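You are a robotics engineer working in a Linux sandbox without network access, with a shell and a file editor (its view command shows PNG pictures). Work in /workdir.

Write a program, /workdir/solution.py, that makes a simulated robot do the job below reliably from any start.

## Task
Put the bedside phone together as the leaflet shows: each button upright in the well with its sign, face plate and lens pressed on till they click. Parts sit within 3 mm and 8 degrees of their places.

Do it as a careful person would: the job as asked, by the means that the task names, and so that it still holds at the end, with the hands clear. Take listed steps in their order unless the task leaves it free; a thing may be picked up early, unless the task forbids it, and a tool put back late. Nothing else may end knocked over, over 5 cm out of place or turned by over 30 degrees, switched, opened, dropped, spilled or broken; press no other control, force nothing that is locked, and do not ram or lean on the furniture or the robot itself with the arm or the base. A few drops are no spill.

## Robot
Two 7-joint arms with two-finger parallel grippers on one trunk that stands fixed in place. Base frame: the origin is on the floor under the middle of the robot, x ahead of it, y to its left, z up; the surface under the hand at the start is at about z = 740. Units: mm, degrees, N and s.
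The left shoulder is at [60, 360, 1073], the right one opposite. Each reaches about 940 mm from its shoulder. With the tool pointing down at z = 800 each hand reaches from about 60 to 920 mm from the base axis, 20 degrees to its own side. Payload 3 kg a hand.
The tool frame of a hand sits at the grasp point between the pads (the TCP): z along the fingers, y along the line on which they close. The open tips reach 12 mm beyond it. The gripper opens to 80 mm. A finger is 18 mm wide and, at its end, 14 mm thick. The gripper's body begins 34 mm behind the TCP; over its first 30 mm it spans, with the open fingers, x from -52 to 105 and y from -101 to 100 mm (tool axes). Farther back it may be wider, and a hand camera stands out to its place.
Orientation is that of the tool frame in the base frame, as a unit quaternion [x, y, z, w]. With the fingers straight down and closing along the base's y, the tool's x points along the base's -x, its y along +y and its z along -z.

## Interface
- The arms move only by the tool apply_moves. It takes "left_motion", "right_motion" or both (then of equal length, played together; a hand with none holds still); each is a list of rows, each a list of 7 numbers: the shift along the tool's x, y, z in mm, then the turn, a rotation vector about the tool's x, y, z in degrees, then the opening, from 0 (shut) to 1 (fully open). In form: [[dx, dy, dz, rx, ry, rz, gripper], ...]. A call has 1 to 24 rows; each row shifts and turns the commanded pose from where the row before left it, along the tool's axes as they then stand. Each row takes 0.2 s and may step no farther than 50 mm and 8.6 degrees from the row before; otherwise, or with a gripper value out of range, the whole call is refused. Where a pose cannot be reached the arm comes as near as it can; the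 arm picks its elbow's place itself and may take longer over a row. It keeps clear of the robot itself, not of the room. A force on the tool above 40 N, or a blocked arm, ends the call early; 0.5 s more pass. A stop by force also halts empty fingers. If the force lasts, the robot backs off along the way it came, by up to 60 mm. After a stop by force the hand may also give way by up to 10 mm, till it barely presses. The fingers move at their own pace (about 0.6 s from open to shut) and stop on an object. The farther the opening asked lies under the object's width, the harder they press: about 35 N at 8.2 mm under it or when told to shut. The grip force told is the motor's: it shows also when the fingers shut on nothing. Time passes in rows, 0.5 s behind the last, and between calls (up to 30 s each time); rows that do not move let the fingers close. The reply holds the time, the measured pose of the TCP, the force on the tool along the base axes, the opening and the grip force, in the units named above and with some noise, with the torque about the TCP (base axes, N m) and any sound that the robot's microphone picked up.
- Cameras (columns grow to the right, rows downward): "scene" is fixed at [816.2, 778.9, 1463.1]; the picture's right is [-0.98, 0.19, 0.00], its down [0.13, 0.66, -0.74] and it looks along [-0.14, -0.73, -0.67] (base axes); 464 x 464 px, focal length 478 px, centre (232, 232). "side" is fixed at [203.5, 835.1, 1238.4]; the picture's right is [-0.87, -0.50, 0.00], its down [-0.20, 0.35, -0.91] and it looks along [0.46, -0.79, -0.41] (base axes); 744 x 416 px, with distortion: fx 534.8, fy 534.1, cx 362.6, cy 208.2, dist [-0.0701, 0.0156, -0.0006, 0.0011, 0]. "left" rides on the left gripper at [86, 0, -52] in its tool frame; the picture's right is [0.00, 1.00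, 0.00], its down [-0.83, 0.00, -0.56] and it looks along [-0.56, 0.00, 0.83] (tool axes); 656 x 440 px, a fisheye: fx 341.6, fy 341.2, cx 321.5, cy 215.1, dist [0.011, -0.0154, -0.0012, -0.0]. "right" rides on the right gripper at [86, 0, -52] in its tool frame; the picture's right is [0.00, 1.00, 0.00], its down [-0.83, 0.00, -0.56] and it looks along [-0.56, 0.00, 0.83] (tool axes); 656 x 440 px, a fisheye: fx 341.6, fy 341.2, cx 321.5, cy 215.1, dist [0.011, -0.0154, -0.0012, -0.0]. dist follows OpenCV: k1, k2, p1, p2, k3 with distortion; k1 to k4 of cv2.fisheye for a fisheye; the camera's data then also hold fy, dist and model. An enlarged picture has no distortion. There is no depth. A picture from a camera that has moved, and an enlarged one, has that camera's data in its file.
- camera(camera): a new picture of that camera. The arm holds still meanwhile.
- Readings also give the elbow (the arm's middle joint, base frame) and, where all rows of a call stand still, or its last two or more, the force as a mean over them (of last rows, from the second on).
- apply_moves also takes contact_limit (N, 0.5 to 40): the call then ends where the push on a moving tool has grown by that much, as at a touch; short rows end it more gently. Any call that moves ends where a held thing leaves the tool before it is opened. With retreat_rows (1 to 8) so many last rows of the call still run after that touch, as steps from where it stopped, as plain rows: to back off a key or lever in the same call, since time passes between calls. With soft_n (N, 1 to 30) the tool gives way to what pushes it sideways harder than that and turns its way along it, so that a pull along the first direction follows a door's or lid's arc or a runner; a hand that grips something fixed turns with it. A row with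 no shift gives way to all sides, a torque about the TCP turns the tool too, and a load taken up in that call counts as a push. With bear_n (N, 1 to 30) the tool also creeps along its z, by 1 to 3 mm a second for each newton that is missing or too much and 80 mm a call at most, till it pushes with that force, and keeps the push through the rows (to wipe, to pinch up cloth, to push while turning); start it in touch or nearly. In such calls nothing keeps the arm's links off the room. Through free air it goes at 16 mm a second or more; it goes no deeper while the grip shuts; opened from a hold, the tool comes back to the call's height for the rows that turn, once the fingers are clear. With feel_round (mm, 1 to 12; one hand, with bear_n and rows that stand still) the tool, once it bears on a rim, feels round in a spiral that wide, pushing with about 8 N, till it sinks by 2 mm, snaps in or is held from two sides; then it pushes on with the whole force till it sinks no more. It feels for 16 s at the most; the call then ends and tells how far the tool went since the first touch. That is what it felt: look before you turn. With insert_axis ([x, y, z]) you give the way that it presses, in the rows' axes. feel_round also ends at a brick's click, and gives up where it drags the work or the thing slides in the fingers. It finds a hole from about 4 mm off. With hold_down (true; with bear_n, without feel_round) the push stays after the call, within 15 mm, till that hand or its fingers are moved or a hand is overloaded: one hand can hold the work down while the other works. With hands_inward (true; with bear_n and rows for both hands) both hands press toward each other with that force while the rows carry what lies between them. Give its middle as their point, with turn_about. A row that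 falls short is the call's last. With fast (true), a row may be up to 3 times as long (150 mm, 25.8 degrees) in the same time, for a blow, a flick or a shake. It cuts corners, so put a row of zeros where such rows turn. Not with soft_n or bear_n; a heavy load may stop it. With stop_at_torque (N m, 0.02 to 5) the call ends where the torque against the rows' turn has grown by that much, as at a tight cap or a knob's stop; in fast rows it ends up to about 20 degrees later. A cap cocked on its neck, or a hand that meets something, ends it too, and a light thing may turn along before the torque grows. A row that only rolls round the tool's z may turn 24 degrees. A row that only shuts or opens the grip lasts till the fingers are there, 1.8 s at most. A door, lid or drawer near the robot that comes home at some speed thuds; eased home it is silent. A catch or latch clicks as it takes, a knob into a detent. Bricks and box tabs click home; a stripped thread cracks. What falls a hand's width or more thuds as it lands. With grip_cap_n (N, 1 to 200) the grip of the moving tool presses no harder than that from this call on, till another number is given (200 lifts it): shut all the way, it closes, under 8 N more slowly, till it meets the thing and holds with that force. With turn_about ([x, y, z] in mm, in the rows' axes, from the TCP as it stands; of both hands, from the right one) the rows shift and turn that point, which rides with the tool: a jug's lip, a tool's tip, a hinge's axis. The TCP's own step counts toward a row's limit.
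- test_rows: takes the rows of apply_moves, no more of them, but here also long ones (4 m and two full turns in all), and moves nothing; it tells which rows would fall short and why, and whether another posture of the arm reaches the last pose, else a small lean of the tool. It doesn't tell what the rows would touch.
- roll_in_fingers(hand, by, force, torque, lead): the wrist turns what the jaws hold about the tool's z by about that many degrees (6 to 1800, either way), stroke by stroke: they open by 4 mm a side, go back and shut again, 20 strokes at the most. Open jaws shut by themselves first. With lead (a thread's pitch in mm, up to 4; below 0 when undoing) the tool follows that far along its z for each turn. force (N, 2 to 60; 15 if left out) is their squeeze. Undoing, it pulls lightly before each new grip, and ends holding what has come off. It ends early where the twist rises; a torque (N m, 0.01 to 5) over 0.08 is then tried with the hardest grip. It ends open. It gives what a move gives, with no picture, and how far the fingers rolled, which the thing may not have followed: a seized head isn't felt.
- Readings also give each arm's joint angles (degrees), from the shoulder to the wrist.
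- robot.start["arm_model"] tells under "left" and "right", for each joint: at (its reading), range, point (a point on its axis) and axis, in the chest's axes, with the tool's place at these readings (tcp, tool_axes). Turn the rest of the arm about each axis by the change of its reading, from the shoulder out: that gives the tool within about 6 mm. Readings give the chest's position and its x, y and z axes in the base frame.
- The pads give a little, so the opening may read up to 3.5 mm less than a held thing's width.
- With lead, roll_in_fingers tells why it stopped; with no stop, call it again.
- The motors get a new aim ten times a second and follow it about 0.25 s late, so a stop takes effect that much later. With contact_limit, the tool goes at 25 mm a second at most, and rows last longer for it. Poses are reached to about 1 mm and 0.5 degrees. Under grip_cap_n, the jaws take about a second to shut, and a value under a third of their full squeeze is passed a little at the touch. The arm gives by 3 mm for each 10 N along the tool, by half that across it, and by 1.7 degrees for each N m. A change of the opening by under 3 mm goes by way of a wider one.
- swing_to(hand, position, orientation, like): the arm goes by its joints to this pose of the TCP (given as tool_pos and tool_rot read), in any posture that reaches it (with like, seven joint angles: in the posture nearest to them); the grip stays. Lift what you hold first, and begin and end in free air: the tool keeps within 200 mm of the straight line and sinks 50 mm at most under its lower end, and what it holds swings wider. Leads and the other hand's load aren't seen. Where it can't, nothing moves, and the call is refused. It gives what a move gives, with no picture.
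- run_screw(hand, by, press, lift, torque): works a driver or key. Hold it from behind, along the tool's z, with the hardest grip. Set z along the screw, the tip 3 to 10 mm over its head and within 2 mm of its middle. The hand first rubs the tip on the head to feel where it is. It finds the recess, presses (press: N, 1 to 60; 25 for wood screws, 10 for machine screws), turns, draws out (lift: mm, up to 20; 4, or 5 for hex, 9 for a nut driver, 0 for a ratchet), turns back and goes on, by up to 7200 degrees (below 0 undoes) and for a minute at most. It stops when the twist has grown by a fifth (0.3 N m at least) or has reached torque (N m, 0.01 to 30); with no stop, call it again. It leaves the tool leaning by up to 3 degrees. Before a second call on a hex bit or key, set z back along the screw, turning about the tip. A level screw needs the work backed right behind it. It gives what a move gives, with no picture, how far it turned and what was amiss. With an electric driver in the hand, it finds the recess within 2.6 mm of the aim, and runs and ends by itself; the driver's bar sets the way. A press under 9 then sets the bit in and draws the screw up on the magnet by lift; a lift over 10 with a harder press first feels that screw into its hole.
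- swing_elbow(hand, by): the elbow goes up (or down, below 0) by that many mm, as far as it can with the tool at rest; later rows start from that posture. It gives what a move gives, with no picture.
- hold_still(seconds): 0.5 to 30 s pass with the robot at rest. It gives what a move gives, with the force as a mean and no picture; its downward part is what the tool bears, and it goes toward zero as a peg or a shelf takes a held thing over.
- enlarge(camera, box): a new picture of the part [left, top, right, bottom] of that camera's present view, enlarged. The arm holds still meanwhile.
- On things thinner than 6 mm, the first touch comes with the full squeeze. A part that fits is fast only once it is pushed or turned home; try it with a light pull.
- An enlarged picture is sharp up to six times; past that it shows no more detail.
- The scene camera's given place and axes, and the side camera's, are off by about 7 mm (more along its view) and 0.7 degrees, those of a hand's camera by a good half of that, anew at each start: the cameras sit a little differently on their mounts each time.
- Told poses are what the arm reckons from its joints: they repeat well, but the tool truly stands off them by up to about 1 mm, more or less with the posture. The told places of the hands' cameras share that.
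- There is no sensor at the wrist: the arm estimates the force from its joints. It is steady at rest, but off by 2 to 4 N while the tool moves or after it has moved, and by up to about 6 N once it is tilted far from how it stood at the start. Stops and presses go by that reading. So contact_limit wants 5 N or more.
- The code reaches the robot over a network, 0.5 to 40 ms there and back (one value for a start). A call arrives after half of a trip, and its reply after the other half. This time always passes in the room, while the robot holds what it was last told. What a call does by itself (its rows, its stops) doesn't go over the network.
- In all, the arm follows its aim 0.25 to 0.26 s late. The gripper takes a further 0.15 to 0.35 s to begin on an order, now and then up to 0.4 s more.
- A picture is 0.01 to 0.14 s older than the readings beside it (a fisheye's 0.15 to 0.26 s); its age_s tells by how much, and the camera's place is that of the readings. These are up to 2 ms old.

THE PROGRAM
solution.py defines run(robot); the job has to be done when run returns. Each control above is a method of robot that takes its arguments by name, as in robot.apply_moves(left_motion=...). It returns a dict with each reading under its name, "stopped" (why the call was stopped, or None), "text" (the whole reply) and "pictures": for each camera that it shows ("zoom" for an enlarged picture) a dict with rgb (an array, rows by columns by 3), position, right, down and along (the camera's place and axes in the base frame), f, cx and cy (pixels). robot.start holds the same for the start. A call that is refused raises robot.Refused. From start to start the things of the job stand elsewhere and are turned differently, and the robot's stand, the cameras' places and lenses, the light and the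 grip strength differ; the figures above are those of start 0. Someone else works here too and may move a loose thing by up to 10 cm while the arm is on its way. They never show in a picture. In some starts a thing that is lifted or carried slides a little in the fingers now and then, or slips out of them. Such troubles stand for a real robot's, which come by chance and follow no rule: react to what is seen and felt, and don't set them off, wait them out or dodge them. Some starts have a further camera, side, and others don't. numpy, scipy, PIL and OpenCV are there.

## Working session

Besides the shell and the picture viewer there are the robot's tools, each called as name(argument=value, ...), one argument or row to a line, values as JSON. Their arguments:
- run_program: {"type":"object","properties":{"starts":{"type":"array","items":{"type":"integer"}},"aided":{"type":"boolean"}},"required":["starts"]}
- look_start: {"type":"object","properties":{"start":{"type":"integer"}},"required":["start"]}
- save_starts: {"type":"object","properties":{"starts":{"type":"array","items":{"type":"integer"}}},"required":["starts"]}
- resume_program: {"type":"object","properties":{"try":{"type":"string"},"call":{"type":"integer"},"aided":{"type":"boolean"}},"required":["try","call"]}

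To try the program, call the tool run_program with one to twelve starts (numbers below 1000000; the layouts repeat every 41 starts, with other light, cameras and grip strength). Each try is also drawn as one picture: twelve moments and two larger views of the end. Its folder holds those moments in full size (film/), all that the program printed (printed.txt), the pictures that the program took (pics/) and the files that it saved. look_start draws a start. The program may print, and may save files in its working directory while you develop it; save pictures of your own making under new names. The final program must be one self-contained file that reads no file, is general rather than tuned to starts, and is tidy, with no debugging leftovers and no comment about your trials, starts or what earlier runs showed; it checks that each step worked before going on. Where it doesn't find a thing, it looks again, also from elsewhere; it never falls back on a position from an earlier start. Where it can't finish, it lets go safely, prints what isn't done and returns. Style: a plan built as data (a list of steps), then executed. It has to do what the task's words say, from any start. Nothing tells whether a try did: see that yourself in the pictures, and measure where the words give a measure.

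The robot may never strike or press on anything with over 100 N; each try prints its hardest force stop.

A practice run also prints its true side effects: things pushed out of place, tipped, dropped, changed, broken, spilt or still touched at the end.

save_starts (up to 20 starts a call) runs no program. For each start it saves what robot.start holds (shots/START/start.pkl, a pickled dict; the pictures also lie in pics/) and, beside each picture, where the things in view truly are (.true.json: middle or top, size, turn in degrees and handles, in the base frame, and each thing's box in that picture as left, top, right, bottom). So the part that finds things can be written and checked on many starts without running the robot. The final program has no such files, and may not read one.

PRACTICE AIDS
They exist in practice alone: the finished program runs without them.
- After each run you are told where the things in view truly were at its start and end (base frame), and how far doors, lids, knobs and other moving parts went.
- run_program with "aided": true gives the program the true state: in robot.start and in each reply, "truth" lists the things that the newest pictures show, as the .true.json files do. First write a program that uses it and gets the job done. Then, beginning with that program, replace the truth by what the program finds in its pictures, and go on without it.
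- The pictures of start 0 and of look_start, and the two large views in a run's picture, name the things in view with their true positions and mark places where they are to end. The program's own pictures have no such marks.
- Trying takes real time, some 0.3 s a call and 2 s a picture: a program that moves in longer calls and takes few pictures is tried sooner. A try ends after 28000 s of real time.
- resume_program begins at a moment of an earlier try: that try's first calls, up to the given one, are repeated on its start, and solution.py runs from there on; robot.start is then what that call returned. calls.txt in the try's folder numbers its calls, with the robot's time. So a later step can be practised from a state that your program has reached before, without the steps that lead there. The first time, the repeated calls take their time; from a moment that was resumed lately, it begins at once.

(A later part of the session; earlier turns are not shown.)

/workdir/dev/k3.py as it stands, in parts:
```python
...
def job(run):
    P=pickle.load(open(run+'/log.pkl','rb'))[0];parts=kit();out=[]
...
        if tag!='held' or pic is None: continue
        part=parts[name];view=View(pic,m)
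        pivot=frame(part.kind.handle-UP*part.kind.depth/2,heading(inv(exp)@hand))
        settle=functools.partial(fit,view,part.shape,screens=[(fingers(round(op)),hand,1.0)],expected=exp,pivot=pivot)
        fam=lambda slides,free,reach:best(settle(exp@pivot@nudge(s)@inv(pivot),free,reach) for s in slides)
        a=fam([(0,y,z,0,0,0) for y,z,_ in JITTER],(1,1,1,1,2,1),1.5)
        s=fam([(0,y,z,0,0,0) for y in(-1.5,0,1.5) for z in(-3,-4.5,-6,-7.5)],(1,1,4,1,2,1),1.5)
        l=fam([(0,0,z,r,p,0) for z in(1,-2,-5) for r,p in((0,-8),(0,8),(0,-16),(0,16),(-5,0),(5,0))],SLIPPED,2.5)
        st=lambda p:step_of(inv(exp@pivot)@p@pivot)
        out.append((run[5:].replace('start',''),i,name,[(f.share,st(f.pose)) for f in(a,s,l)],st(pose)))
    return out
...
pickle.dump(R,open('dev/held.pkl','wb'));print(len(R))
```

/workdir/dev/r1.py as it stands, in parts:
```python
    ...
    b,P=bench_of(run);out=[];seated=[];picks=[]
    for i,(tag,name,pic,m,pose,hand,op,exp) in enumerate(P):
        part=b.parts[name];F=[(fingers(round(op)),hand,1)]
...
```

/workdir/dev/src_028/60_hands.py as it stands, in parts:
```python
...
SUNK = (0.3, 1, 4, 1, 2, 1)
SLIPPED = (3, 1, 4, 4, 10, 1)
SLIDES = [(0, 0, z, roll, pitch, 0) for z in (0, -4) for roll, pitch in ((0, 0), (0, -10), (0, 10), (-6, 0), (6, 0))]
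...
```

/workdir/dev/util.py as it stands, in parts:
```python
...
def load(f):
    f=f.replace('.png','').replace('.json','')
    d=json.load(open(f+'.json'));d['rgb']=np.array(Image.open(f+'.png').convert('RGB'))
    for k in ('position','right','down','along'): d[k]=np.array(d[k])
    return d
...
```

```bash
cd /workdir && cat > dev/k4.py <<'E'
import pickle,numpy as np
R=pickle.load(open('dev/held.pkl','rb'))
f=lambda v:'['+' '.join(f'{x:.0f}' if k>2 else f'{x:.1f}' for k,x in enumerate(v[:5]))+']'
print(np.percentile([r[3][0][0] for r in R],[1,5,10,25,50,75]).round(2))
for run,i,name,F,logged in R:
    a,s,l=F
    if a[0]<.56 or max(s[0],l[0])>a[0]+.05 or abs(logged[:3]-a[1][:3]).max()>1.5: print(run,i,name,' '.join(f'{x:.2f}{f(v)}' for x,v in F),'L',f(logged))
E
python dev/k4.py
```

```text
[0.43 0.56 0.6  0.67 0.73 0.8 ]
024_100 4 red 0.72[-0.4 -0.0 -0.6 -0 1] 0.67[-0.1 -0.1 -1.4 -0 1] 0.84[-1.3 0.1 0.8 -0 0] L [-1.3 0.1 0.7 -0 0]
024_100 8 green 0.67[-0.4 0.0 -0.6 -0 1] 0.64[-0.1 -0.0 -1.3 -0 1] 0.80[-1.4 0.2 1.0 0 0] L [-1.4 0.2 1.0 0 0]
024_100 16 1 0.73[-0.3 0.2 -1.0 0 1] 0.46[0.1 0.4 -2.6 0 -5] 0.91[-2.1 0.0 0.6 -0 -0] L [-2.1 0.0 0.6 -0 -0]
024_100 20 2 0.63[-0.1 0.5 -0.1 1 1] 0.41[-0.1 0.3 -2.6 -0 1] 0.71[-2.5 0.5 1.5 0 -3] L [-2.2 0.5 1.3 0 -2]
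024_100 24 3 0.63[-0.1 0.1 -0.1 0 0] 0.35[0.0 -0.2 -4.3 -0 -2] 0.74[-1.4 0.1 0.7 -0 -1] L [-1.4 0.1 0.6 -0 -1]
024_100 36 6 0.73[-0.4 0.1 -1.0 -0 1] 0.70[-0.0 -0.1 -1.5 0 1] 0.87[-1.7 0.1 0.6 0 0] L [-1.7 0.1 0.5 0 0]
024_100 49 9 0.71[-0.1 0.3 -0.1 0 1] 0.38[0.0 -0.1 -2.3 -0 -1] 0.85[-1.3 0.4 0.9 -1 -0] L [-1.3 0.4 0.9 -1 -0]
024_100 95 plunger 0.74[-0.5 0.0 -0.9 -0 1] 0.68[-0.1 0.0 -1.7 -0 1] 0.91[-1.9 0.1 1.2 -0 -0] L [-1.9 0.1 1.2 -0 -0]
024_52 1 red 0.56[-0.0 0.0 0.1 -1 -0] 0.38[-0.1 -0.2 -4.2 0 -1] 0.64[-1.2 -0.1 0.5 -1 0] L [-1.2 -0.1 0.5 -1 0]
024_52 21 3 0.67[-0.0 0.0 0.2 0 0] 0.36[0.1 0.5 -1.8 0 -2] 0.81[-1.5 -0.1 1.5 1 -1] L [-1.5 -0.1 1.5 1 -1]
024_52 42 8 0.72[-0.1 0.1 -0.1 0 0] 0.37[-0.0 0.0 -2.1 0 -2] 0.79[-0.9 0.1 0.4 -0 -0] L [-1.0 0.1 0.4 -0 -0]
024_52 58 # 0.72[-0.0 0.0 0.3 0 1] 0.37[-0.1 0.2 -7.9 0 -1] 0.81[-1.1 0.0 1.2 -0 -0] L [-1.1 0.0 1.2 -0 -0]
024_52 81 lens 0.74[0.5 -0.4 1.3 -0 2] 0.35[0.0 -0.6 -3.2 -0 -0] 0.84[1.5 -0.1 0.3 0 2] L [1.5 -0.1 0.3 0 2]
024_56 4 red 0.72[-0.5 0.1 -0.9 0 1] 0.68[-0.1 0.1 -1.8 0 1] 0.83[-1.4 0.2 0.6 1 0] L [-1.4 0.2 0.5 1 0]
024_56 11 green 0.71[0.2 -0.1 0.8 0 1] 0.35[0.0 1.1 -7.6 0 -2] 0.79[1.4 -0.1 0.6 1 0] L [1.4 -0.1 0.6 0 0]
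024_56 15 blue 0.68[0.2 -0.6 0.6 -0 -1] 0.32[-0.0 -0.7 -7.2 -0 -0] 0.75[1.2 -0.5 -0.3 -0 0] L [1.2 -0.5 -0.3 -0 0]
024_56 18 blue 0.68[-0.6 0.3 -1.0 0 1] 0.65[-0.0 0.1 -3.2 0 1] 0.80[-1.3 0.3 0.4 1 0] L [-1.3 0.3 0.4 1 0]
024_56 25 1 0.73[-0.1 0.9 -0.1 0 1] 0.41[-0.0 0.7 -2.8 0 2] 0.82[-1.5 1.0 0.9 0 0] L [-1.6 1.0 1.0 0 0]
024_56 29 2 0.77[-0.0 1.0 0.0 -0 1] 0.52[-0.0 0.9 -1.9 -0 -2] 0.86[-1.0 1.1 0.9 -1 -0] L [-1.0 1.1 1.0 -1 -0]
024_56 56 8 0.47[0.0 -1.7 -0.2 -0 -2] 0.54[-0.4 0.3 -4.1 -0 2] 0.79[-1.3 -0.4 -0.2 -0 0] L [-1.3 -0.4 -0.2 -0 0]
024_56 63 9 0.75[0.2 0.0 1.2 0 -0] 0.35[-0.0 -0.5 -6.7 0 -0] 0.80[0.2 -0.1 1.3 1 -0] L [0.2 -0.1 1.3 1 -0]
024_56 101 lens 0.67[0.3 1.0 1.0 0 0] 0.42[-0.0 0.6 -5.7 0 -1] 0.89[1.9 -0.0 -0.5 0 -1] L [1.9 -0.0 -0.5 0 -1]
024_56 112 plunger 0.81[-0.0 0.2 1.0 0 1] 0.51[-0.0 0.2 -3.1 0 0] 0.89[-1.4 -0.0 1.4 1 1] L [-1.1 -0.0 1.4 1 1]
024_56 118 handset 0.68[0.0 0.6 0.1 -0 0] 0.68[0.0 0.6 0.2 -0 0] 0.74[1.2 0.6 0.2 -0 0] L [1.2 0.6 0.2 -0 0]
024_59 1 red 0.62[-0.2 0.1 -0.6 -0 0] 0.26[-0.1 0.1 -2.1 -0 1] 0.67[-1.2 0.0 0.2 0 -0] L [-1.1 0.1 0.1 -0 -0]
024_59 4 red 0.54[-0.5 0.6 -0.8 0 3] 0.55[-0.0 0.4 -2.5 -0 1] 0.76[-2.1 0.7 1.1 0 0] L [-2.1 0.7 1.1 0 0]
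024_59 8 green 0.55[-0.6 0.6 -1.5 -0 3] 0.54[-0.0 0.4 -3.1 -1 2] 0.72[-2.1 0.8 0.5 -1 0] L [-2.1 0.8 0.5 -1 0]
024_59 12 blue 0.54[-0.0 -0.0 0.4 -0 0] 0.32[-0.1 -0.0 -3.0 -0 0] 0.56[-0.7 0.0 0.6 -0 -1] L [-0.0 -0.0 0.4 -0 0]
024_59 16 1 0.64[-0.2 0.6 -1.0 0 2] 0.44[0.0 0.5 -1.8 0 -0] 0.83[-2.7 0.8 1.2 1 -0] L [-2.7 0.8 1.2 1 -0]
024_59 20 2 0.55[-0.0 0.2 0.1 -0 1] 0.40[-0.0 0.2 -2.3 0 2] 0.67[-2.1 0.1 1.4 -1 -1] L [-2.1 0.1 1.4 -1 -1]
024_59 24 3 0.54[-0.0 0.2 0.2 0 1] 0.32[-0.1 -0.3 -7.9 0 -2] 0.62[-1.7 0.0 1.3 0 -0] L [-1.7 0.0 1.3 -0 0]
024_59 36 6 0.67[0.3 -0.2 1.4 0 0] 0.39[-0.1 -0.1 -2.4 0 0] 0.74[0.9 -0.2 1.1 1 1] L [0.9 -0.2 1.1 1 1]
024_59 44 8 0.69[0.5 -0.3 1.7 0 -0] 0.33[-0.0 1.3 -5.8 -0 0] 0.77[1.1 -0.2 1.4 -0 -0] L [1.1 -0.2 1.4 -0 -0]
024_59 48 9 0.59[0.0 -0.2 0.2 -0 1] 0.38[0.0 0.0 -1.8 -0 -2] 0.74[-1.6 -0.3 1.6 -0 -0] L [-1.6 -0.3 1.6 -0 -0]
024_59 52 * 0.60[-0.1 -0.0 0.0 -0 1] 0.35[0.0 0.3 -2.3 0 -1] 0.74[-1.6 -0.1 1.2 0 -0] L [-1.6 -0.1 1.2 0 -0]
024_59 60 # 0.55[-0.1 -0.0 -0.6 -0 0] 0.42[0.1 -0.3 -1.9 0 -4] 0.71[-2.3 0.4 1.2 0 -0] L [-2.3 0.4 1.2 0 -0]
024_59 83 lens 0.57[-0.5 0.4 -1.0 0 -1] 0.61[-0.1 0.3 -3.2 0 2] 0.89[-1.5 0.9 0.6 1 1] L [-1.5 0.9 0.6 1 1]
024_92 5 green 0.74[0.6 -0.1 0.8 -0 -0] 0.38[0.0 -0.0 -1.7 -0 -2] 0.79[1.0 -0.1 0.0 -0 0] L [1.0 -0.1 0.0 -0 0]
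024_92 100 handset 0.51[0.1 0.9 0.6 -0 1] 0.23[-0.3 -0.5 -1.7 -0 -1] 0.58[-0.8 0.9 0.7 -0 1] L [-0.8 0.9 0.7 -0 1]
024_93 9 blue 0.63[-0.1 0.3 -0.3 1 1] 0.35[-0.0 0.2 -2.2 0 -1] 0.72[-1.8 0.3 0.9 0 0] L [-1.9 0.3 0.9 0 0]
024_93 17 2 0.57[-0.1 0.2 -0.4 0 1] 0.40[0.0 0.5 -2.5 0 -2] 0.79[-2.3 -0.2 1.5 1 -1] L [-2.2 -0.2 1.5 1 -1]
024_93 21 3 0.66[0.0 -0.2 0.4 0 1] 0.37[-0.0 0.0 -1.5 -0 -1] 0.79[-1.4 -0.4 1.7 1 -1] L [-1.4 -0.4 1.7 1 -1]
024_93 25 4 0.66[-0.1 0.1 -0.3 0 1] 0.39[0.0 -0.4 -2.3 -0 -2] 0.81[-2.0 -0.3 1.5 0 -1] L [-2.1 -0.3 1.5 0 -1]
024_93 30 5 0.67[-0.1 0.4 -0.2 1 1] 0.40[0.1 -0.0 -2.0 -0 -1] 0.82[-1.9 0.2 1.1 0 -1] L [-1.9 0.2 1.1 0 -1]
024_93 38 7 0.75[0.1 -0.2 0.7 0 1] 0.33[0.0 0.5 -7.8 0 1] 0.82[-0.8 -0.3 1.6 2 -0] L [-0.9 -0.3 1.7 2 -0]
024_93 42 8 0.68[0.1 -0.3 0.8 0 0] 0.31[-0.0 0.2 -7.3 0 0] 0.77[-1.0 -0.4 1.8 1 -1] L [-1.0 -0.4 1.8 1 -1]
024_93 46 9 0.68[-0.0 -0.1 0.0 -0 0] 0.39[0.0 0.0 -2.4 -0 -2] 0.83[-1.7 -0.4 2.2 -0 -1] L [-1.7 -0.4 2.1 -0 -1]
024_93 51 * 0.74[-0.1 0.2 0.1 -0 0] 0.40[-0.0 0.1 -2.1 -0 0] 0.84[-1.3 0.2 0.9 -0 -0] L [-1.3 0.2 0.9 -0 -0]
024_93 55 0 0.71[-0.0 -0.2 0.3 -0 0] 0.35[0.0 -0.2 -1.7 0 -3] 0.79[-1.0 -0.4 1.1 0 -0] L [-0.9 -0.4 1.1 0 -0]
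024_93 59 # 0.67[-0.1 -0.1 -0.4 0 1] 0.37[0.0 0.0 -2.8 0 -1] 0.81[-1.5 -0.3 0.7 0 -0] L [-1.5 -0.3 0.7 0 -0]
024_93 82 lens 0.83[-0.2 -0.1 -0.2 0 1] 0.32[-0.1 -0.2 -4.1 -0 0] 0.89[-1.0 -0.3 0.7 -0 1] L [-1.0 -0.3 0.7 -0 1]
024_93 90 plunger 0.78[-0.0 -0.2 0.1 -0 1] 0.53[-0.1 -0.2 -6.5 -0 0] 0.89[-1.5 -0.2 1.1 -1 -0] L [-1.5 -0.2 1.0 -1 -0]
024_97 4 red 0.67[-0.3 -0.2 -0.5 -0 0] 0.63[-0.1 -0.1 -1.0 -0 0] 0.77[-1.3 -0.3 1.0 -1 -0] L [-1.3 -0.3 1.0 -1 -0]
024_97 8 green 0.75[0.6 0.1 1.2 -0 -0] 0.34[-0.0 0.0 -1.5 -0 0] 0.81[1.3 0.1 0.3 -0 0] L [1.3 0.1 0.3 -0 0]
024_97 15 blue 0.69[-0.3 0.2 -0.9 0 1] 0.67[-0.1 0.2 -1.2 -0 1] 0.82[-1.6 0.2 0.3 -0 -0] L [-1.6 0.2 0.3 0 -0]
024_97 23 1 0.82[0.1 0.0 0.7 -0 -0] 0.44[-0.0 -0.0 -1.7 -0 -2] 0.88[-0.5 0.0 1.4 -1 -0] L [-0.5 -0.0 1.4 -1 -0]
024_97 26 1 0.75[0.0 0.2 0.3 0 1] 0.32[-0.1 0.3 -8.1 0 1] 0.84[-0.9 -0.0 1.4 1 0] L [-0.9 -0.0 1.4 1 0]
024_97 30 2 0.76[-0.0 0.1 -0.0 0 1] 0.33[-0.1 0.1 -2.4 0 1] 0.86[-1.4 -0.0 1.1 0 -0] L [-1.4 -0.0 1.1 0 -0]
024_97 42 5 0.65[-0.2 0.4 -0.1 0 -0] 0.38[0.0 0.2 -2.2 -0 2] 0.77[-1.7 0.3 0.4 1 -0] L [-1.7 0.3 0.4 1 -0]
024_97 49 6 0.81[0.7 -0.4 1.5 1 -0] 0.39[0.0 -0.2 -1.6 -0 1] 0.87[0.8 -0.5 1.4 1 -0] L [0.8 -0.5 1.4 1 -0]
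024_97 57 8 0.43[0.0 -1.3 -0.2 -0 -3] 0.59[-0.4 0.3 -3.9 0 3] 0.80[-1.3 -0.2 0.2 0 0] L [-1.3 -0.2 0.2 0 0]
024_97 103 lens 0.75[-0.4 -0.2 -0.4 -0 0] 0.72[-0.3 -0.1 -0.6 -0 -0] 0.81[-1.2 -0.5 1.1 -0 1] L [-0.8 -0.3 0.4 -0 0]
024_97 111 plunger 0.84[-0.1 -0.5 0.2 0 1] 0.52[-0.1 -0.4 -6.1 0 0] 0.89[-0.8 -0.5 0.5 1 1] L [-0.8 -0.5 0.5 1 1]
024_97 117 handset 0.67[0.0 0.3 0.4 -0 0] 0.68[0.1 0.3 0.6 -0 0] 0.73[0.6 0.3 0.6 -0 0] L [0.6 0.3 0.6 -0 0]
025_42 1 red 0.68[-0.1 -0.9 -0.1 -0 -0] 0.43[0.0 -0.6 -1.9 -0 -2] 0.76[-1.5 -0.9 0.6 -1 0] L [-1.5 -0.9 0.6 -1 0]
025_42 17 1 0.67[-0.1 -0.3 -0.1 0 0] 0.38[0.0 -0.0 -2.2 -0 -2] 0.79[-1.3 -0.4 1.1 1 -1] L [-1.3 -0.4 1.1 1 -1]
025_42 33 4 0.52[0.1 0.1 0.5 0 0] 0.35[-0.0 0.0 -7.8 0 0] 0.60[-1.4 0.0 1.4 -0 -1] L [-1.4 0.0 1.4 -0 -1]
025_42 37 5 0.69[0.0 0.4 0.2 -0 1] 0.38[0.0 0.3 -8.4 -0 1] 0.79[-1.2 0.4 1.3 -1 0] L [-1.2 0.4 1.3 -1 0]
025_42 45 7 0.74[0.0 -0.3 0.4 -0 0] 0.42[-0.1 -0.1 -1.9 -0 -2] 0.82[-0.8 -0.3 1.4 -0 -0] L [-0.8 -0.3 1.4 -0 -0]
025_42 49 8 0.70[-0.1 -0.1 0.1 -0 0] 0.42[-0.1 -0.1 -2.7 0 -1] 0.81[-1.1 -0.1 1.5 -0 -0] L [-1.1 -0.1 1.5 -0 -0]
025_42 61 0 0.67[-0.1 0.0 -0.4 0 1] 0.33[0.0 -0.4 -2.4 -0 -2] 0.84[-1.7 -0.2 1.1 0 -0] L [-1.7 -0.2 1.1 0 -0]
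025_42 65 # 0.75[0.1 -0.1 0.6 -1 0] 0.41[-0.0 -0.2 -2.6 -0 1] 0.80[-0.5 -0.1 1.4 -1 -0] L [-0.5 -0.1 1.4 -1 -0]
025_42 100 lens 0.71[0.1 -0.0 0.3 0 -1] 0.34[-0.0 0.1 -5.2 0 -0] 0.85[1.7 -0.0 -0.8 0 -2] L [1.7 -0.0 -0.8 0 -2]
025_42 108 plunger 0.77[0.0 -0.3 0.6 -0 2] 0.47[-0.2 -0.4 -5.7 -0 2] 0.91[-1.7 -0.4 1.6 -0 0] L [-1.7 -0.4 1.6 -0 0]
025_44 17 2 0.80[0.1 0.2 0.7 0 1] 0.41[-0.1 0.2 -1.5 0 -1] 0.88[-0.6 0.3 1.6 -0 -0] L [-0.5 0.3 1.6 0 -0]
025_44 21 3 0.44[-0.1 0.2 -1.0 -0 -1] 0.49[0.0 0.2 -1.8 0 -1] 0.70[-2.5 -0.0 0.1 -0 -1] L [-2.5 -0.0 0.1 -0 -1]
025_44 31 6 0.66[-0.0 -0.3 -0.1 0 1] 0.44[0.1 -0.1 -2.1 0 -2] 0.79[-1.6 -0.4 1.3 0 -1] L [-1.6 -0.4 1.3 0 -1]
025_44 47 8 0.78[0.1 -0.9 0.7 0 1] 0.32[-0.0 -0.4 -3.3 -0 0] 0.84[-0.7 -0.9 1.2 1 0] L [-0.7 -0.9 1.3 1 0]
025_44 55 * 0.66[-0.1 -0.4 0.1 0 1] 0.43[0.1 -0.1 -2.1 0 -1] 0.76[-1.3 -0.4 1.2 0 0] L [-1.3 -0.4 1.2 0 0]
025_46 20 2 0.61[-0.1 0.2 0.9 0 -1] 0.27[-0.1 0.4 -3.5 -0 -0] 0.70[-1.2 0.3 1.1 -0 -1] L [-2.0 0.3 0.6 0 4]
025_47 19 2 0.68[-0.5 -0.2 -1.2 0 1] 0.71[-0.0 -0.1 -2.1 0 1] 0.84[-1.9 -0.5 0.5 0 -0] L [-1.9 -0.5 0.5 0 -0]
025_47 39 7 0.82[0.1 0.2 0.5 -0 -0] 0.43[-0.0 0.0 -1.6 -0 -2] 0.87[-0.6 0.2 1.1 -1 -1] L [-0.6 0.2 1.1 -1 -1]
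025_47 55 * 0.82[-0.1 -1.1 0.2 -0 0] 0.41[-0.0 -0.9 -2.9 -1 -1] 0.88[-0.7 -1.2 1.0 -0 0] L [-0.7 -1.2 1.0 -0 0]
025_47 105 plunger 0.84[-0.5 -0.1 -1.2 -0 1] 0.78[-0.1 -0.3 -1.7 0 1] 0.97[-1.9 -0.2 0.4 1 -0] L [-1.9 -0.2 0.4 1 -0]
025_51 1 red 0.75[-0.3 -0.4 -0.2 0 0] 0.72[-0.2 -0.4 -0.6 0 0] 0.81[-0.9 -0.6 1.1 0 -0] L [-0.9 -0.6 1.1 0 -0]
025_51 11 1 0.63[-0.0 0.2 0.4 0 0] 0.37[-0.0 -0.0 -2.6 -0 0] 0.70[-1.0 0.2 1.1 -0 -1] L [-1.0 0.2 1.1 -0 -1]
025_51 15 2 0.76[0.1 -0.5 0.2 -0 1] 0.32[-0.0 -0.5 -8.1 -0 0] 0.85[-0.9 -0.7 1.4 -1 -0] L [-0.9 -0.7 1.4 -1 -0]
025_51 19 3 0.74[-0.1 -0.4 -0.1 0 1] 0.34[0.0 -0.2 -2.9 -0 -1] 0.85[-1.4 -0.7 1.5 0 -0] L [-1.4 -0.7 1.5 0 -0]
025_51 23 4 0.62[-0.3 0.6 -1.1 0 -0] 0.43[-0.0 0.4 -3.5 0 1] 0.73[-1.6 0.6 -0.3 0 -1] L [-1.6 0.6 -0.3 0 -1]
025_51 27 5 0.59[-0.0 0.2 0.5 0 1] 0.35[-0.1 -1.0 -7.8 -0 -1] 0.65[-1.0 0.2 1.1 -0 -1] L [-1.0 0.2 1.0 -0 -0]
025_51 35 6 0.38[-0.1 -0.9 -0.6 0 -2] 0.72[-0.1 -0.4 -3.8 0 2] 0.85[-1.9 -0.7 -2.2 0 0] L [-1.9 -0.7 -2.2 0 0]
025_51 39 7 0.79[0.2 -0.5 0.8 1 -0] 0.32[-0.0 -0.2 -7.3 0 -0] 0.84[0.1 -0.6 0.9 2 -1] L [0.1 -0.6 0.9 2 -1]
025_51 43 8 0.78[-0.0 -0.3 -0.1 1 1] 0.32[-0.1 -0.2 -1.9 -0 -1] 0.85[-1.0 -0.5 0.8 1 0] L [-1.0 -0.5 0.8 1 0]
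025_51 53 0 0.75[-0.0 0.3 0.4 0 -0] 0.40[0.0 0.2 -1.6 1 -3] 0.82[-0.7 0.3 1.0 1 -1] L [-0.7 0.3 1.0 1 -1]
025_51 57 # 0.73[0.1 0.6 0.9 -0 0] 0.35[0.0 0.4 -7.4 0 1] 0.80[-0.7 0.6 1.6 -0 -1] L [-0.7 0.6 1.6 -0 -1]
025_51 76 face plate 0.59[-0.7 0.7 -0.1 0 0] 0.36[-0.4 0.5 -1.0 -1 0] 0.65[-1.2 0.7 0.1 0 0] L [-1.2 0.7 0.1 0 0]
025_51 104 handset 0.50[-0.0 0.0 0.3 0 1] 0.30[-0.3 1.0 -0.7 -1 -1] 0.57[-1.0 0.1 0.3 -0 0] L [-1.0 0.1 0.3 -0 0]
026_42 1 red 0.61[-0.3 -0.9 -2.2 -0 -1] 0.70[-0.1 -0.8 -2.5 -0 1] 0.77[-1.2 -0.9 -2.0 -0 1] L [-1.2 -0.9 -2.0 -0 1]
026_46 1 red 0.41[0.2 1.0 0.1 0 -3] 0.33[-0.1 0.6 -3.3 0 0] 0.50[-2.4 0.7 6.7 -0 -7] L [-2.3 0.8 6.5 1 -7]
026_46 13 1 0.37[-0.2 1.3 -0.6 0 0] 0.76[-0.1 1.3 -3.4 0 0] 0.83[-1.1 1.5 -2.3 -0 -1] L [-1.1 1.5 -2.3 -0 -1]
026_46 21 2 0.52[-0.1 0.6 0.7 0 1] 0.26[0.0 -0.5 -7.8 -0 0] 0.66[-2.2 0.6 1.2 -0 -2] L [-1.8 0.6 0.8 0 1]
026_46 24 2 0.71[-0.0 0.9 0.1 0 1] 0.32[-0.0 -0.8 -6.6 -0 -0] 0.85[-1.4 1.1 1.0 1 -0] L [-1.4 1.1 1.0 1 -0]
026_46 53 2 0.72[0.0 0.7 0.4 0 1] 0.28[-0.0 -0.8 -6.3 -0 -0] 0.82[-1.2 0.9 1.2 0 -0] L [-1.2 0.9 1.2 0 -0]
026_46 61 6 0.75[0.1 -0.2 0.8 0 0] 0.30[-0.1 -0.4 -7.2 -0 -1] 0.82[-0.6 -0.2 1.4 1 -1] L [-0.6 -0.2 1.3 1 -1]
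026_46 68 6 0.65[-0.1 -0.4 -0.1 -0 1] 0.45[0.1 -0.2 -1.9 -0 -3] 0.83[-1.6 -0.5 1.1 -0 -1] L [-1.6 -0.5 1.1 -0 -1]
026_48 19 green 0.70[0.7 1.0 1.4 -0 -0] 0.35[-0.0 0.7 -4.9 -0 1] 0.79[1.2 1.0 0.8 -1 0] L [1.2 0.6 0.8 1 0]
027_44 5 blue 0.76[0.8 0.5 1.7 -0 0] 0.33[-0.1 0.6 -7.7 0 0] 0.83[1.3 0.4 1.0 0 1] L [1.3 0.4 1.1 0 1]
027_44 9 green 0.70[-0.0 0.2 0.4 1 1] 0.28[-0.0 0.4 -3.4 0 1] 0.76[-0.9 0.2 1.0 1 1] L [-0.9 0.2 1.0 1 1]
027_44 16 green 0.69[0.1 0.7 1.1 1 1] 0.28[-0.0 -0.7 -7.3 -0 0] 0.75[-0.6 0.7 1.6 1 0] L [-0.6 0.7 1.6 1 0]
027_48 20 green 0.73[-0.7 -0.6 -0.9 -0 1] 0.71[-0.1 -0.4 -3.6 -0 1] 0.85[-1.2 -0.6 -0.1 -1 0] L [-1.2 -0.6 -0.1 -1 0]
027_48 23 green 0.62[0.8 1.0 1.5 -0 -1] 0.34[-0.1 0.6 -4.2 -0 -0] 0.77[1.5 1.0 0.6 0 -0] L [1.5 1.0 0.6 0 -0]
028_20 5 blue 0.65[0.1 0.8 0.5 0 -0] 0.35[-0.2 0.4 -5.1 0 0] 0.70[1.3 0.7 -0.0 1 -1] L [1.3 0.7 -0.0 1 -1]
028_20 13 1 0.80[-0.0 -0.1 0.0 -0 1] 0.42[-0.0 -0.1 -2.9 0 2] 0.89[-1.0 -0.1 1.0 0 0] L [-1.0 -0.1 1.0 0 0]
028_20 21 2 0.70[-0.1 -0.2 -0.1 -0 1] 0.44[-0.0 -0.1 -2.2 -0 -1] 0.79[-1.2 -0.2 0.9 0 -0] L [-1.2 -0.1 0.9 0 -0]
028_20 29 6 0.64[-0.2 0.5 -0.5 0 0] 0.46[0.1 0.3 -2.6 0 -5] 0.74[-1.3 0.6 0.6 1 -1] L [-1.3 0.6 0.6 1 -1]
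028_20 33 5 0.67[-0.3 0.5 -1.2 0 1] 0.66[-0.0 0.2 -1.6 0 1] 0.81[-2.2 0.5 0.4 0 -0] L [-2.2 0.5 0.4 0 -0]
028_20 37 7 0.79[0.6 0.2 1.9 0 0] 0.37[-0.1 -1.3 -7.0 0 0] 0.54[1.9 0.1 -1.3 1 10] L [3.9 0.3 -3.6 1 -4]
028_20 57 * 0.48[-0.1 -0.3 -0.4 0 2] 0.72[-0.1 -0.2 -3.5 -0 1] 0.83[-1.4 -0.2 -1.6 1 1] L [-1.3 -0.2 -1.7 1 1]
028_20 96 plunger 0.83[0.4 0.6 1.0 0 0] 0.45[-0.0 0.6 -1.3 0 -0] 0.90[0.3 0.2 1.2 2 0] L [0.3 0.2 1.2 2 0]
028_21 1 red 0.69[0.6 0.9 1.2 -0 -0] 0.31[-0.1 0.5 -8.4 -0 -1] 0.81[1.4 0.9 0.2 -0 0] L [1.5 0.9 0.2 -0 0]
028_21 5 blue 0.64[-0.1 0.9 0.4 1 -0] 0.38[-0.1 1.1 -3.7 0 -1] 0.72[-1.3 0.8 0.6 1 0] L [-1.3 0.8 0.6 1 0]
028_21 13 1 0.70[0.0 0.3 0.2 0 1] 0.37[0.0 0.1 -1.6 1 -2] 0.82[-1.1 0.4 1.1 1 -0] L [-1.1 0.4 1.1 1 -0]
028_21 21 2 0.73[-0.1 0.9 -0.3 0 1] 0.37[-0.0 0.8 -2.5 0 -0] 0.84[-1.4 1.0 0.7 1 0] L [-1.4 1.0 0.7 1 0]
028_21 29 6 0.71[0.1 0.2 0.6 0 0] 0.29[-0.1 -0.8 -7.4 -0 -1] 0.80[-0.9 0.2 1.3 -0 -1] L [-0.9 0.2 1.3 -0 -1]
028_21 33 5 0.65[-0.0 0.2 0.0 0 1] 0.38[-0.0 0.2 -1.8 1 -2] 0.78[-1.8 0.4 1.5 0 -1] L [-1.8 0.4 1.5 0 -1]
028_21 37 7 0.63[-0.1 -0.1 0.1 0 1] 0.37[0.1 0.4 -1.8 0 -2] 0.74[-1.4 -0.0 1.1 0 -0] L [-1.4 -0.0 1.1 0 -0]
028_21 41 9 0.69[-0.1 -0.0 -0.3 0 1] 0.38[0.1 0.4 -2.3 0 -2] 0.78[-1.3 -0.1 0.6 0 -0] L [-1.3 -0.0 0.6 -0 -0]
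028_21 45 8 0.79[0.5 1.0 1.7 0 0] 0.37[-0.0 0.4 -5.6 0 -1] 0.88[1.3 0.9 1.0 1 0] L [1.3 0.9 1.0 1 0]
028_21 49 * 0.57[-0.1 0.1 -0.5 0 2] 0.32[0.0 0.9 -4.2 0 -1] 0.74[-2.2 0.2 0.8 1 0] L [-2.2 0.2 0.8 1 0]
028_21 57 0 0.58[-0.1 0.1 0.1 0 1] 0.37[0.1 0.7 -1.8 0 -2] 0.76[-1.6 0.2 1.5 -0 -0] L [-1.6 0.2 1.5 -0 -0]
028_22 1 red 0.64[-0.1 0.3 -0.0 0 1] 0.33[-0.1 0.2 -2.4 0 2] 0.69[-1.1 0.4 0.4 1 0] L [-1.0 0.4 0.4 1 1]
028_22 13 1 0.69[-0.1 0.6 -0.3 -0 1] 0.38[-0.1 0.3 -2.3 0 -0] 0.75[-1.6 0.8 0.8 -1 -1] L [-1.6 0.8 0.8 -1 -1]
028_22 21 2 0.82[-0.0 0.8 0.1 0 1] 0.43[-0.0 0.7 -2.0 1 -1] 0.89[-0.8 0.9 0.9 0 -0] L [-0.8 0.9 0.9 0 -0]
028_22 25 4 0.73[0.0 0.2 0.4 -0 0] 0.34[0.0 0.0 -1.7 0 -1] 0.79[-1.0 0.3 1.3 -0 -1] L [-1.0 0.3 1.3 -0 -1]
028_22 29 6 0.76[0.0 0.0 0.4 -0 0] 0.43[-0.0 -0.2 -1.9 0 -2] 0.83[-0.8 0.0 1.4 -0 -0] L [-0.8 0.0 1.4 -0 -0]
028_22 37 7 0.69[-0.2 0.5 -0.5 -0 0] 0.47[-0.0 0.4 -3.5 0 -1] 0.81[-1.4 0.7 0.9 -1 -1] L [-1.4 0.7 0.9 -1 -1]
028_22 41 9 0.61[-0.2 -0.1 -0.7 0 1] 0.40[0.0 0.1 -2.8 0 -2] 0.80[-1.9 -0.3 0.8 0 -1] L [-1.9 -0.3 0.8 0 -1]
028_22 45 8 0.65[-0.1 -0.1 -0.3 -0 1] 0.44[0.1 0.2 -2.4 0 -2] 0.79[-1.5 -0.1 0.9 0 -0] L [-1.5 -0.1 0.9 0 -0]
028_22 57 0 0.65[-0.2 0.3 -0.4 -0 1] 0.47[-0.1 0.1 -3.2 -0 -1] 0.82[-1.8 0.3 1.8 -1 -0] L [-1.8 0.3 1.8 -1 -0]
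028_22 88 plunger 0.78[0.0 0.4 0.4 1 1] 0.56[-0.0 0.5 -1.9 1 1] 0.94[-1.4 0.4 1.7 1 -0] L [-1.4 0.5 1.6 1 0]
028_23 5 blue 0.79[0.4 -0.5 1.2 0 -0] 0.31[-0.1 1.2 -6.2 0 -0] 0.85[1.2 -0.4 0.5 -0 0] L [1.1 -0.4 0.5 -0 0]
028_23 25 4 0.72[-0.1 0.1 -0.0 0 1] 0.45[-0.0 -0.2 -2.5 0 -2] 0.80[-1.0 0.1 1.0 0 0] L [-1.0 -0.0 1.0 0 0]
028_23 47 8 0.62[-0.2 0.3 -0.5 0 1] 0.44[0.0 0.2 -2.6 0 -2] 0.80[-1.7 0.5 0.8 0 -0] L [-1.7 0.5 0.8 0 -0]
028_23 51 * 0.85[-0.0 -0.3 0.2 0 1] 0.32[0.1 0.1 -2.1 -0 -3] 0.92[-0.8 -0.4 1.1 1 0] L [-0.8 -0.4 1.1 1 0]
028_23 59 0 0.68[0.1 -0.5 0.8 -0 1] 0.36[-0.0 -0.5 -2.4 0 -2] 0.76[0.4 -0.6 1.1 0 -1] L [0.5 -0.5 1.1 0 -1]
028_23 99 handset 0.65[-0.1 0.6 0.8 -0 0] 0.65[-0.2 0.6 0.9 -0 0] 0.72[-1.0 0.6 0.9 -0 0] L [-1.0 0.6 0.9 -0 0]
028_24 8 blue 0.60[0.1 0.6 -0.0 0 0] 0.43[-0.0 0.6 -1.5 0 1] 0.66[0.9 0.6 -0.5 1 1] L [0.9 0.6 -0.5 1 1]
028_24 19 1 0.62[-0.1 0.1 -0.0 0 -0] 0.39[-0.1 0.3 -2.7 0 3] 0.70[-1.5 -0.1 0.7 0 -1] L [-1.5 -0.1 0.7 0 -1]
028_24 23 3 0.68[-0.0 -0.3 0.2 0 0] 0.40[0.0 -0.0 -1.9 0 -2] 0.76[-1.0 -0.3 1.0 1 -0] L [-1.0 -0.3 1.0 1 -0]
028_24 31 4 0.47[-0.2 0.4 -0.6 -0 -1] 0.70[-0.1 0.2 -3.4 0 0] 0.81[-1.4 0.3 -2.2 -0 -1] L [-1.4 0.3 -2.2 -0 -1]
028_24 35 6 0.65[-0.3 0.1 -0.9 0 1] 0.42[0.1 -0.6 -3.1 0 -2] 0.82[-2.2 0.0 0.8 0 -0] L [-2.2 0.0 0.8 0 -0]
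028_24 39 5 0.59[-0.3 -0.1 -0.9 -0 1] 0.43[0.0 0.3 -3.1 0 -2] 0.77[-2.1 0.0 0.8 -0 -1] L [-2.1 -0.0 0.8 -0 -1]
028_24 43 7 0.60[-0.3 0.1 -0.9 1 1] 0.41[-0.0 0.5 -2.9 0 -3] 0.80[-2.0 0.2 0.5 -0 -0] L [-2.0 0.2 0.5 -0 -0]
028_24 47 9 0.78[-0.2 0.1 -0.2 0 -0] 0.47[0.1 -0.1 -2.3 0 -5] 0.84[-0.8 0.2 0.6 0 -1] L [-0.8 0.2 0.6 0 -1]
028_24 51 8 0.63[-0.2 0.3 -0.4 0 0] 0.44[0.1 0.0 -2.6 0 -2] 0.77[-1.4 0.5 0.6 1 -0] L [-1.4 0.5 0.6 1 -0]
028_24 55 * 0.68[-0.2 -0.0 -0.3 -0 1] 0.37[0.1 0.5 -2.7 -0 -2] 0.75[-1.3 0.2 0.6 -0 -0] L [-1.3 0.1 0.6 0 -0]
028_24 59 # 0.78[0.2 0.6 0.8 -0 -0] 0.40[-0.0 0.3 -1.7 0 1] 0.82[2.6 0.3 -1.3 -0 2] L [2.6 0.3 -1.3 -0 2]
028_24 63 0 0.54[-0.3 0.0 -0.9 0 1] 0.53[0.0 0.2 -1.6 -0 -1] 0.75[-2.1 -0.2 0.7 0 -0] L [-2.1 -0.2 0.7 0 -0]
028_24 101 handset 0.51[-0.0 0.6 -1.9 -0 -0] 0.70[-0.0 0.5 -2.6 -0 1] 0.70[0.6 0.5 -2.6 -0 1] L [-0.0 0.5 -2.6 -0 1]
028_25 18 3 0.60[-0.0 -0.0 -0.1 -0 1] 0.40[0.0 0.6 -2.1 0 -2] 0.74[-1.9 0.2 1.2 0 -0] L [-1.9 0.3 1.3 0 -0]
028_25 22 2 0.64[-0.1 -1.0 -0.1 -0 0] 0.46[-0.0 -0.8 -2.4 -0 -1] 0.74[-1.3 -1.0 0.8 -0 0] L [-1.3 -1.0 0.8 -0 0]
028_25 26 4 0.71[0.1 -0.1 0.3 0 1] 0.37[-0.0 0.0 -1.9 0 -2] 0.83[-1.1 0.1 1.6 1 -0] L [-1.1 0.1 1.6 1 -0]
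028_25 34 5 0.75[-0.1 0.9 -0.0 1 -0] 0.39[-0.0 1.1 -2.5 1 1] 0.83[-0.9 0.8 0.5 2 -0] L [-0.9 0.8 0.5 2 -0]
028_46 10 green 0.66[0.2 0.1 1.2 0 1] 0.34[-0.0 0.3 -2.1 0 -0] 0.73[1.0 0.0 1.0 1 0] L [1.0 0.0 1.0 1 0]
028_46 18 3 0.79[-0.1 0.9 -0.2 -0 1] 0.41[0.0 0.6 -2.2 0 -1] 0.87[-1.1 1.0 0.7 -0 -0] L [-1.1 1.0 0.7 -0 -0]
028_46 22 2 0.61[-0.1 1.3 0.4 0 0] 0.24[-0.0 0.8 -2.7 -0 -0] 0.72[-2.4 1.1 0.5 1 0] L [-2.0 1.1 0.5 1 0]
028_46 25 2 0.72[-0.0 0.9 -0.2 0 1] 0.43[0.0 0.7 -1.9 1 -1] 0.83[-1.3 1.1 0.7 1 -0] L [-1.3 1.1 0.7 1 -0]
028_46 37 5 0.71[0.2 0.2 1.2 0 0] 0.33[0.0 0.3 -6.8 0 1] 0.76[-0.4 0.2 1.7 1 -1] L [-0.4 0.2 1.7 1 -1]
028_46 41 7 0.56[-0.0 0.1 0.1 0 2] 0.34[0.0 0.5 -4.2 -0 -1] 0.71[-1.8 -0.0 1.2 1 0] L [-1.8 -0.0 1.2 1 0]
028_46 45 9 0.73[0.1 0.1 0.7 0 1] 0.29[-0.0 -0.1 -4.7 -0 0] 0.81[-1.0 0.2 1.7 -0 -0] L [-1.0 0.2 1.7 -0 -0]
028_46 53 * 0.70[-0.2 -0.0 -0.4 0 1] 0.37[0.0 0.3 -2.5 -0 -2] 0.84[-1.6 0.1 0.6 -1 -0] L [-1.6 0.1 0.6 -1 -0]
028_46 80 face plate 0.58[0.6 -1.7 0.7 0 0] 0.21[-0.2 -0.7 -8.0 1 1] 0.65[1.6 -1.5 0.6 0 0] L [1.6 -1.5 0.6 0 0]
028_46 83 face plate 0.21[-0.1 -0.7 -0.6 -0 -1] 0.62[-0.5 1.0 -5.6 -1 2] 0.32[-1.2 0.8 -4.5 -0 2] L [-0.3 0.7 -4.7 -0 2]
028_49 5 red 0.66[-0.5 -0.6 -1.0 0 0] 0.62[-0.0 -0.6 -2.0 0 1] 0.84[-1.7 -0.7 0.6 0 -0] L [-1.8 -0.7 0.6 0 -0]
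028_49 16 green 0.64[-0.5 -0.7 -1.0 0 1] 0.59[-0.1 -0.7 -2.0 0 1] 0.82[-1.8 -0.7 0.9 1 0] L [-1.8 -0.7 0.9 1 0]
028_49 20 1 0.66[-0.1 -0.2 0.6 -0 1] 0.28[-0.0 -0.4 -3.7 -0 2] 0.80[-1.3 -0.2 1.1 -1 -1] L [-1.3 -0.2 1.1 -1 -1]
028_49 24 3 0.72[-0.0 0.4 0.3 0 1] 0.28[-0.0 0.6 -3.0 0 1] 0.81[-1.1 0.5 1.1 0 -0] L [-1.1 0.5 1.1 0 -0]
028_49 28 2 0.67[0.0 0.2 0.6 0 1] 0.31[-0.0 0.3 -5.1 0 -1] 0.73[-1.1 0.4 1.2 1 -1] L [0.0 0.2 0.6 0 1]
028_49 32 4 0.56[-0.0 0.2 0.3 0 1] 0.35[-0.1 0.5 -4.0 -0 1] 0.64[-1.3 0.3 1.1 -0 0] L [-1.3 0.3 1.1 -0 0]
028_49 36 6 0.66[0.0 0.2 0.7 -0 1] 0.33[-0.0 -0.4 -2.7 0 -0] 0.76[-1.1 0.4 1.4 -0 -0] L [-1.1 0.4 1.4 -0 -0]
028_49 52 8 0.63[-0.0 -0.3 -0.0 0 1] 0.47[0.0 -0.1 -1.9 0 -2] 0.79[-1.6 -0.4 1.3 0 -0] L [-1.6 -0.4 1.3 0 -0]
028_49 56 * 0.60[-0.1 0.4 0.0 0 1] 0.33[-0.0 0.5 -3.6 0 0] 0.73[-1.6 0.3 0.8 0 -0] L [-1.6 0.3 0.8 0 -0]
028_49 88 lens 0.63[0.3 -1.5 1.5 -0 1] 0.19[-0.1 -0.5 -5.2 -1 -1] 0.89[2.2 -0.0 -0.0 -0 0] L [2.2 -0.0 -0.0 -0 0]
028_49 91 lens 0.76[-0.5 -0.6 -0.7 0 -0] 0.68[-0.3 -0.5 -1.3 0 -1] 0.91[-1.1 -0.7 0.3 0 1] L [-1.1 -0.7 0.3 0 1]
```

```bash
cd /workdir && python - <<'E'
s=open('dev/k3.py').read()
s=s.replace("AS_GRIPPED,1.5)","(1,1,1,1,2,1),1.5)").replace("for y in(-1,1) for z in(-3,-5,-7)],SUNK,1.5)","for y in(-1.5,0,1.5) for z in(-3,-4.5,-6,-7.5)],(1,1,4,1,2,1),1.5)")
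s=s.replace("fam(SLIDES,SLIPPED,2.5)","fam([(0,0,z,r,p,0) for z in(1,-2,-5) for r,p in((0,-8),(0,8),(0,-16),(0,16),(-5,0),(5,0))],SLIPPED,2.5)").replace("02[4-8]_*","02[0-8]_*")
s=s.replace("for i,(tag,name,pic,m,pose,hand,op,exp) in enumerate(P):","for i,(tag,name,pic,m,pose,hand,op,exp) in enumerate(P if len(P) and len(P[0])==8 else []):")
open('dev/k3.py','w').write(s)
E
cat > dev/k4.py <<'E'
import pickle,numpy as np
R=pickle.load(open('dev/held.pkl','rb'))
f=lambda v:'['+' '.join(f'{x:.0f}' if k>2 else f'{x:.1f}' for k,x in enumerate(v[:5]))+']'
print(np.percentile([r[3][0][0] for r in R],[1,5,10,25,50,75]).round(2));n=0
for run,i,name,F,logged in R:
    k=np.argmax([x[0]-p for x,p in zip(F,(0,.06,.1))])
    if k or F[k][0]<.52 or abs(logged[:3]-F[k][1][:3]).max()>2:
        n+=1
        if n<45: print(run,i,name,'ABC'[k],' '.join(f'{x:.2f}' for x,v in F),f(F[k][1]),'L',f(logged))
print(n)
E
time OMP_NUM_THREADS=1 timeout 570 python dev/k3.py && python dev/k4.py
```

```text
multiprocessing.pool.RemoteTraceback: 
"""
Traceback (most recent call last):
  File "/workdir/dev/k3.py", line 4, in job
    P=pickle.load(open(run+'/log.pkl','rb'))[0];parts=kit();out=[]
                  ~~~~^^^^^^^^^^^^^^^^^^^^^
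FileNotFoundError: [Errno 2] No such file or directory: 'runs/021_start11/log.pkl'
"""

The above exception was the direct cause of the following exception:

Traceback (most recent call last):
  File "/workdir/dev/k3.py", line 17, in <module>
    with Pool(2) as p: R=sum(p.map(job,sorted(glob.glob('runs/02[0-8]_*')),1),[])
                             ~~~~~^^^^^^^^^^^^^^^^^^^^^^^^^^^^^^^^^^^^^^^^^^^
FileNotFoundError: [Errno 2] No such file or directory: 'runs/021_start11/log.pkl'

real	2m53.841s
user	5m36.730s
sys	0m3.524s
```

```bash
cd /workdir && sed -i "s#sorted(glob.glob('runs/02\[0-8\]_\*'))#sorted(map(os.path.dirname,glob.glob('runs/02[0-8]_*/log.pkl')))#" dev/k3.py && time OMP_NUM_THREADS=1 timeout 570 python dev/k3.py && python dev/k4.py
```

```text
839
[0.48 0.62 0.65 0.71 0.77 0.82]
020_12 17 2 C 0.61 0.35 0.74 [-0.7 -0.1 1.6 1 -5] L [-0.7 -0.1 1.6 0 -5]
020_12 29 5 C 0.65 0.44 0.76 [-2.0 -0.4 1.5 -0 -1] L [-0.0 -0.2 -0.2 -0 0]
020_15 28 blue A 0.79 0.36 0.80 [1.1 -1.1 0.4 0 0] L [0.1 -1.3 3.1 0 -1]
020_4 13 1 C 0.64 0.42 0.81 [-2.0 1.4 1.2 1 -1] L [-0.0 1.2 -0.6 0 1]
020_4 21 3 C 0.64 0.44 0.79 [-1.6 1.3 1.7 1 -1] L [-0.0 1.1 0.2 1 0]
020_4 29 5 C 0.72 0.65 0.83 [-2.7 0.0 1.3 -1 -0] L [-0.1 -0.4 -1.1 -0 2]
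020_4 46 9 C 0.65 0.44 0.80 [-2.0 1.2 1.4 0 -1] L [-0.0 0.9 -0.4 0 1]
020_4 77 plunger C 0.68 0.49 0.84 [-1.5 1.2 1.5 2 1] L [-0.0 1.5 0.3 0 2]
020_5 1 red B 0.43 0.76 0.79 [-2.0 0.0 -3.1 -0 -2] L [-0.3 -0.5 -6.7 0 1]
020_5 33 6 B 0.40 0.76 0.79 [-1.2 -0.1 -2.3 0 -0] L [-0.1 0.0 -3.5 0 1]
020_5 78 plunger C 0.80 0.76 0.91 [-2.6 0.2 1.1 1 -0] L [-0.1 0.3 -2.0 -0 2]
020_5 82 handset B 0.44 0.68 0.68 [0.1 0.1 -4.8 0 0] L [-0.1 0.1 -4.8 -0 0]
020_8 20 blue A 0.73 0.33 0.75 [1.2 -0.3 0.4 0 -0] L [0.0 -0.2 3.5 0 -1]
022_43 65 lens A 0.75 0.48 0.82 [-0.3 -0.0 0.0 -0 -0] L [2.2 -0.0 -1.6 -0 -1]
022_45 33 6 A 0.57 0.33 0.67 [-0.6 -0.6 0.0 0 -1] L [-2.9 -0.8 0.1 0 0]
022_45 65 face plate B 0.58 0.69 0.69 [-0.8 1.5 -4.0 -1 -3] L [-0.6 1.6 -4.1 -0 -3]
022_50 79 plunger C 0.78 0.58 0.91 [-1.8 -0.0 2.1 0 -1] L [-1.8 -0.0 2.1 0 -1]
022_51 80 plunger C 0.73 0.47 0.85 [-2.6 -0.8 1.3 1 1] L [-2.5 -0.8 1.3 1 1]
022_56 29 2 C 0.78 0.35 0.89 [-2.2 0.2 0.7 1 -0] L [-2.2 0.2 0.7 1 -0]
022_59 63 # C 0.64 0.40 0.74 [-2.2 0.1 1.0 -1 -1] L [-2.3 0.0 1.1 -0 -1]
023_55 327 face plate B 0.48 0.68 0.53 [1.0 -0.9 -5.9 -2 -1] L [0.4 -0.8 -5.6 -2 -1]
024_100 87 lens C 0.77 0.78 0.90 [0.2 0.0 -1.3 -0 -2] L [-0.4 0.0 -0.3 -0 0]
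024_52 21 3 C 0.71 0.38 0.81 [-1.5 -0.1 1.5 1 -1] L [-1.5 -0.1 1.5 1 -1]
024_56 56 8 B 0.47 0.79 0.79 [-1.2 -0.4 -0.4 -0 0] L [-1.3 -0.4 -0.2 -0 0]
024_59 16 1 C 0.67 0.46 0.82 [-2.7 0.8 1.2 1 -0] L [-2.7 0.8 1.2 1 -0]
024_59 48 9 C 0.64 0.39 0.74 [-1.6 -0.3 1.6 -0 -0] L [-1.6 -0.3 1.6 -0 -0]
024_93 17 2 C 0.63 0.40 0.79 [-2.3 -0.2 1.5 1 -1] L [-2.2 -0.2 1.5 1 -1]
024_93 21 3 C 0.67 0.40 0.79 [-1.4 -0.4 1.7 1 -1] L [-1.4 -0.4 1.7 1 -1]
024_93 25 4 C 0.68 0.40 0.81 [-2.0 -0.3 1.5 0 -1] L [-2.1 -0.3 1.5 0 -1]
024_93 46 9 C 0.69 0.43 0.84 [-1.7 -0.4 2.1 -0 -1] L [-1.7 -0.4 2.1 -0 -1]
024_97 57 8 B 0.44 0.81 0.81 [-1.3 -0.1 -0.0 0 0] L [-1.3 -0.2 0.2 0 0]
025_51 35 6 B 0.39 0.82 0.85 [-1.3 -0.6 -2.6 0 1] L [-1.9 -0.7 -2.2 0 0]
026_46 1 red A 0.78 0.34 0.77 [1.4 1.0 0.9 -0 0] L [-2.3 0.8 6.5 1 -7]
026_46 13 1 B 0.41 0.82 0.83 [-0.7 1.4 -2.7 -0 -0] L [-1.1 1.5 -2.3 -0 -1]
028_20 37 7 A 0.87 0.40 0.87 [1.3 0.1 1.3 0 0] L [3.9 0.3 -3.6 1 -4]
028_20 57 * B 0.49 0.82 0.84 [-1.0 -0.2 -2.1 0 1] L [-1.3 -0.2 -1.7 1 1]
028_22 57 0 C 0.71 0.48 0.82 [-1.8 0.3 1.8 -1 -0] L [-1.8 0.3 1.8 -1 -0]
028_22 88 plunger C 0.82 0.58 0.94 [-1.4 0.4 1.7 1 -0] L [-1.4 0.5 1.6 1 0]
028_24 31 4 B 0.46 0.78 0.80 [-0.9 0.2 -2.6 -0 -0] L [-1.4 0.3 -2.2 -0 -1]
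028_46 83 face plate B 0.22 0.69 0.29 [-1.2 1.1 -5.2 -1 2] L [-0.3 0.7 -4.7 -0 2]
40
real	2m18.203s
user	4m29.042s
sys	0m2.679s
```

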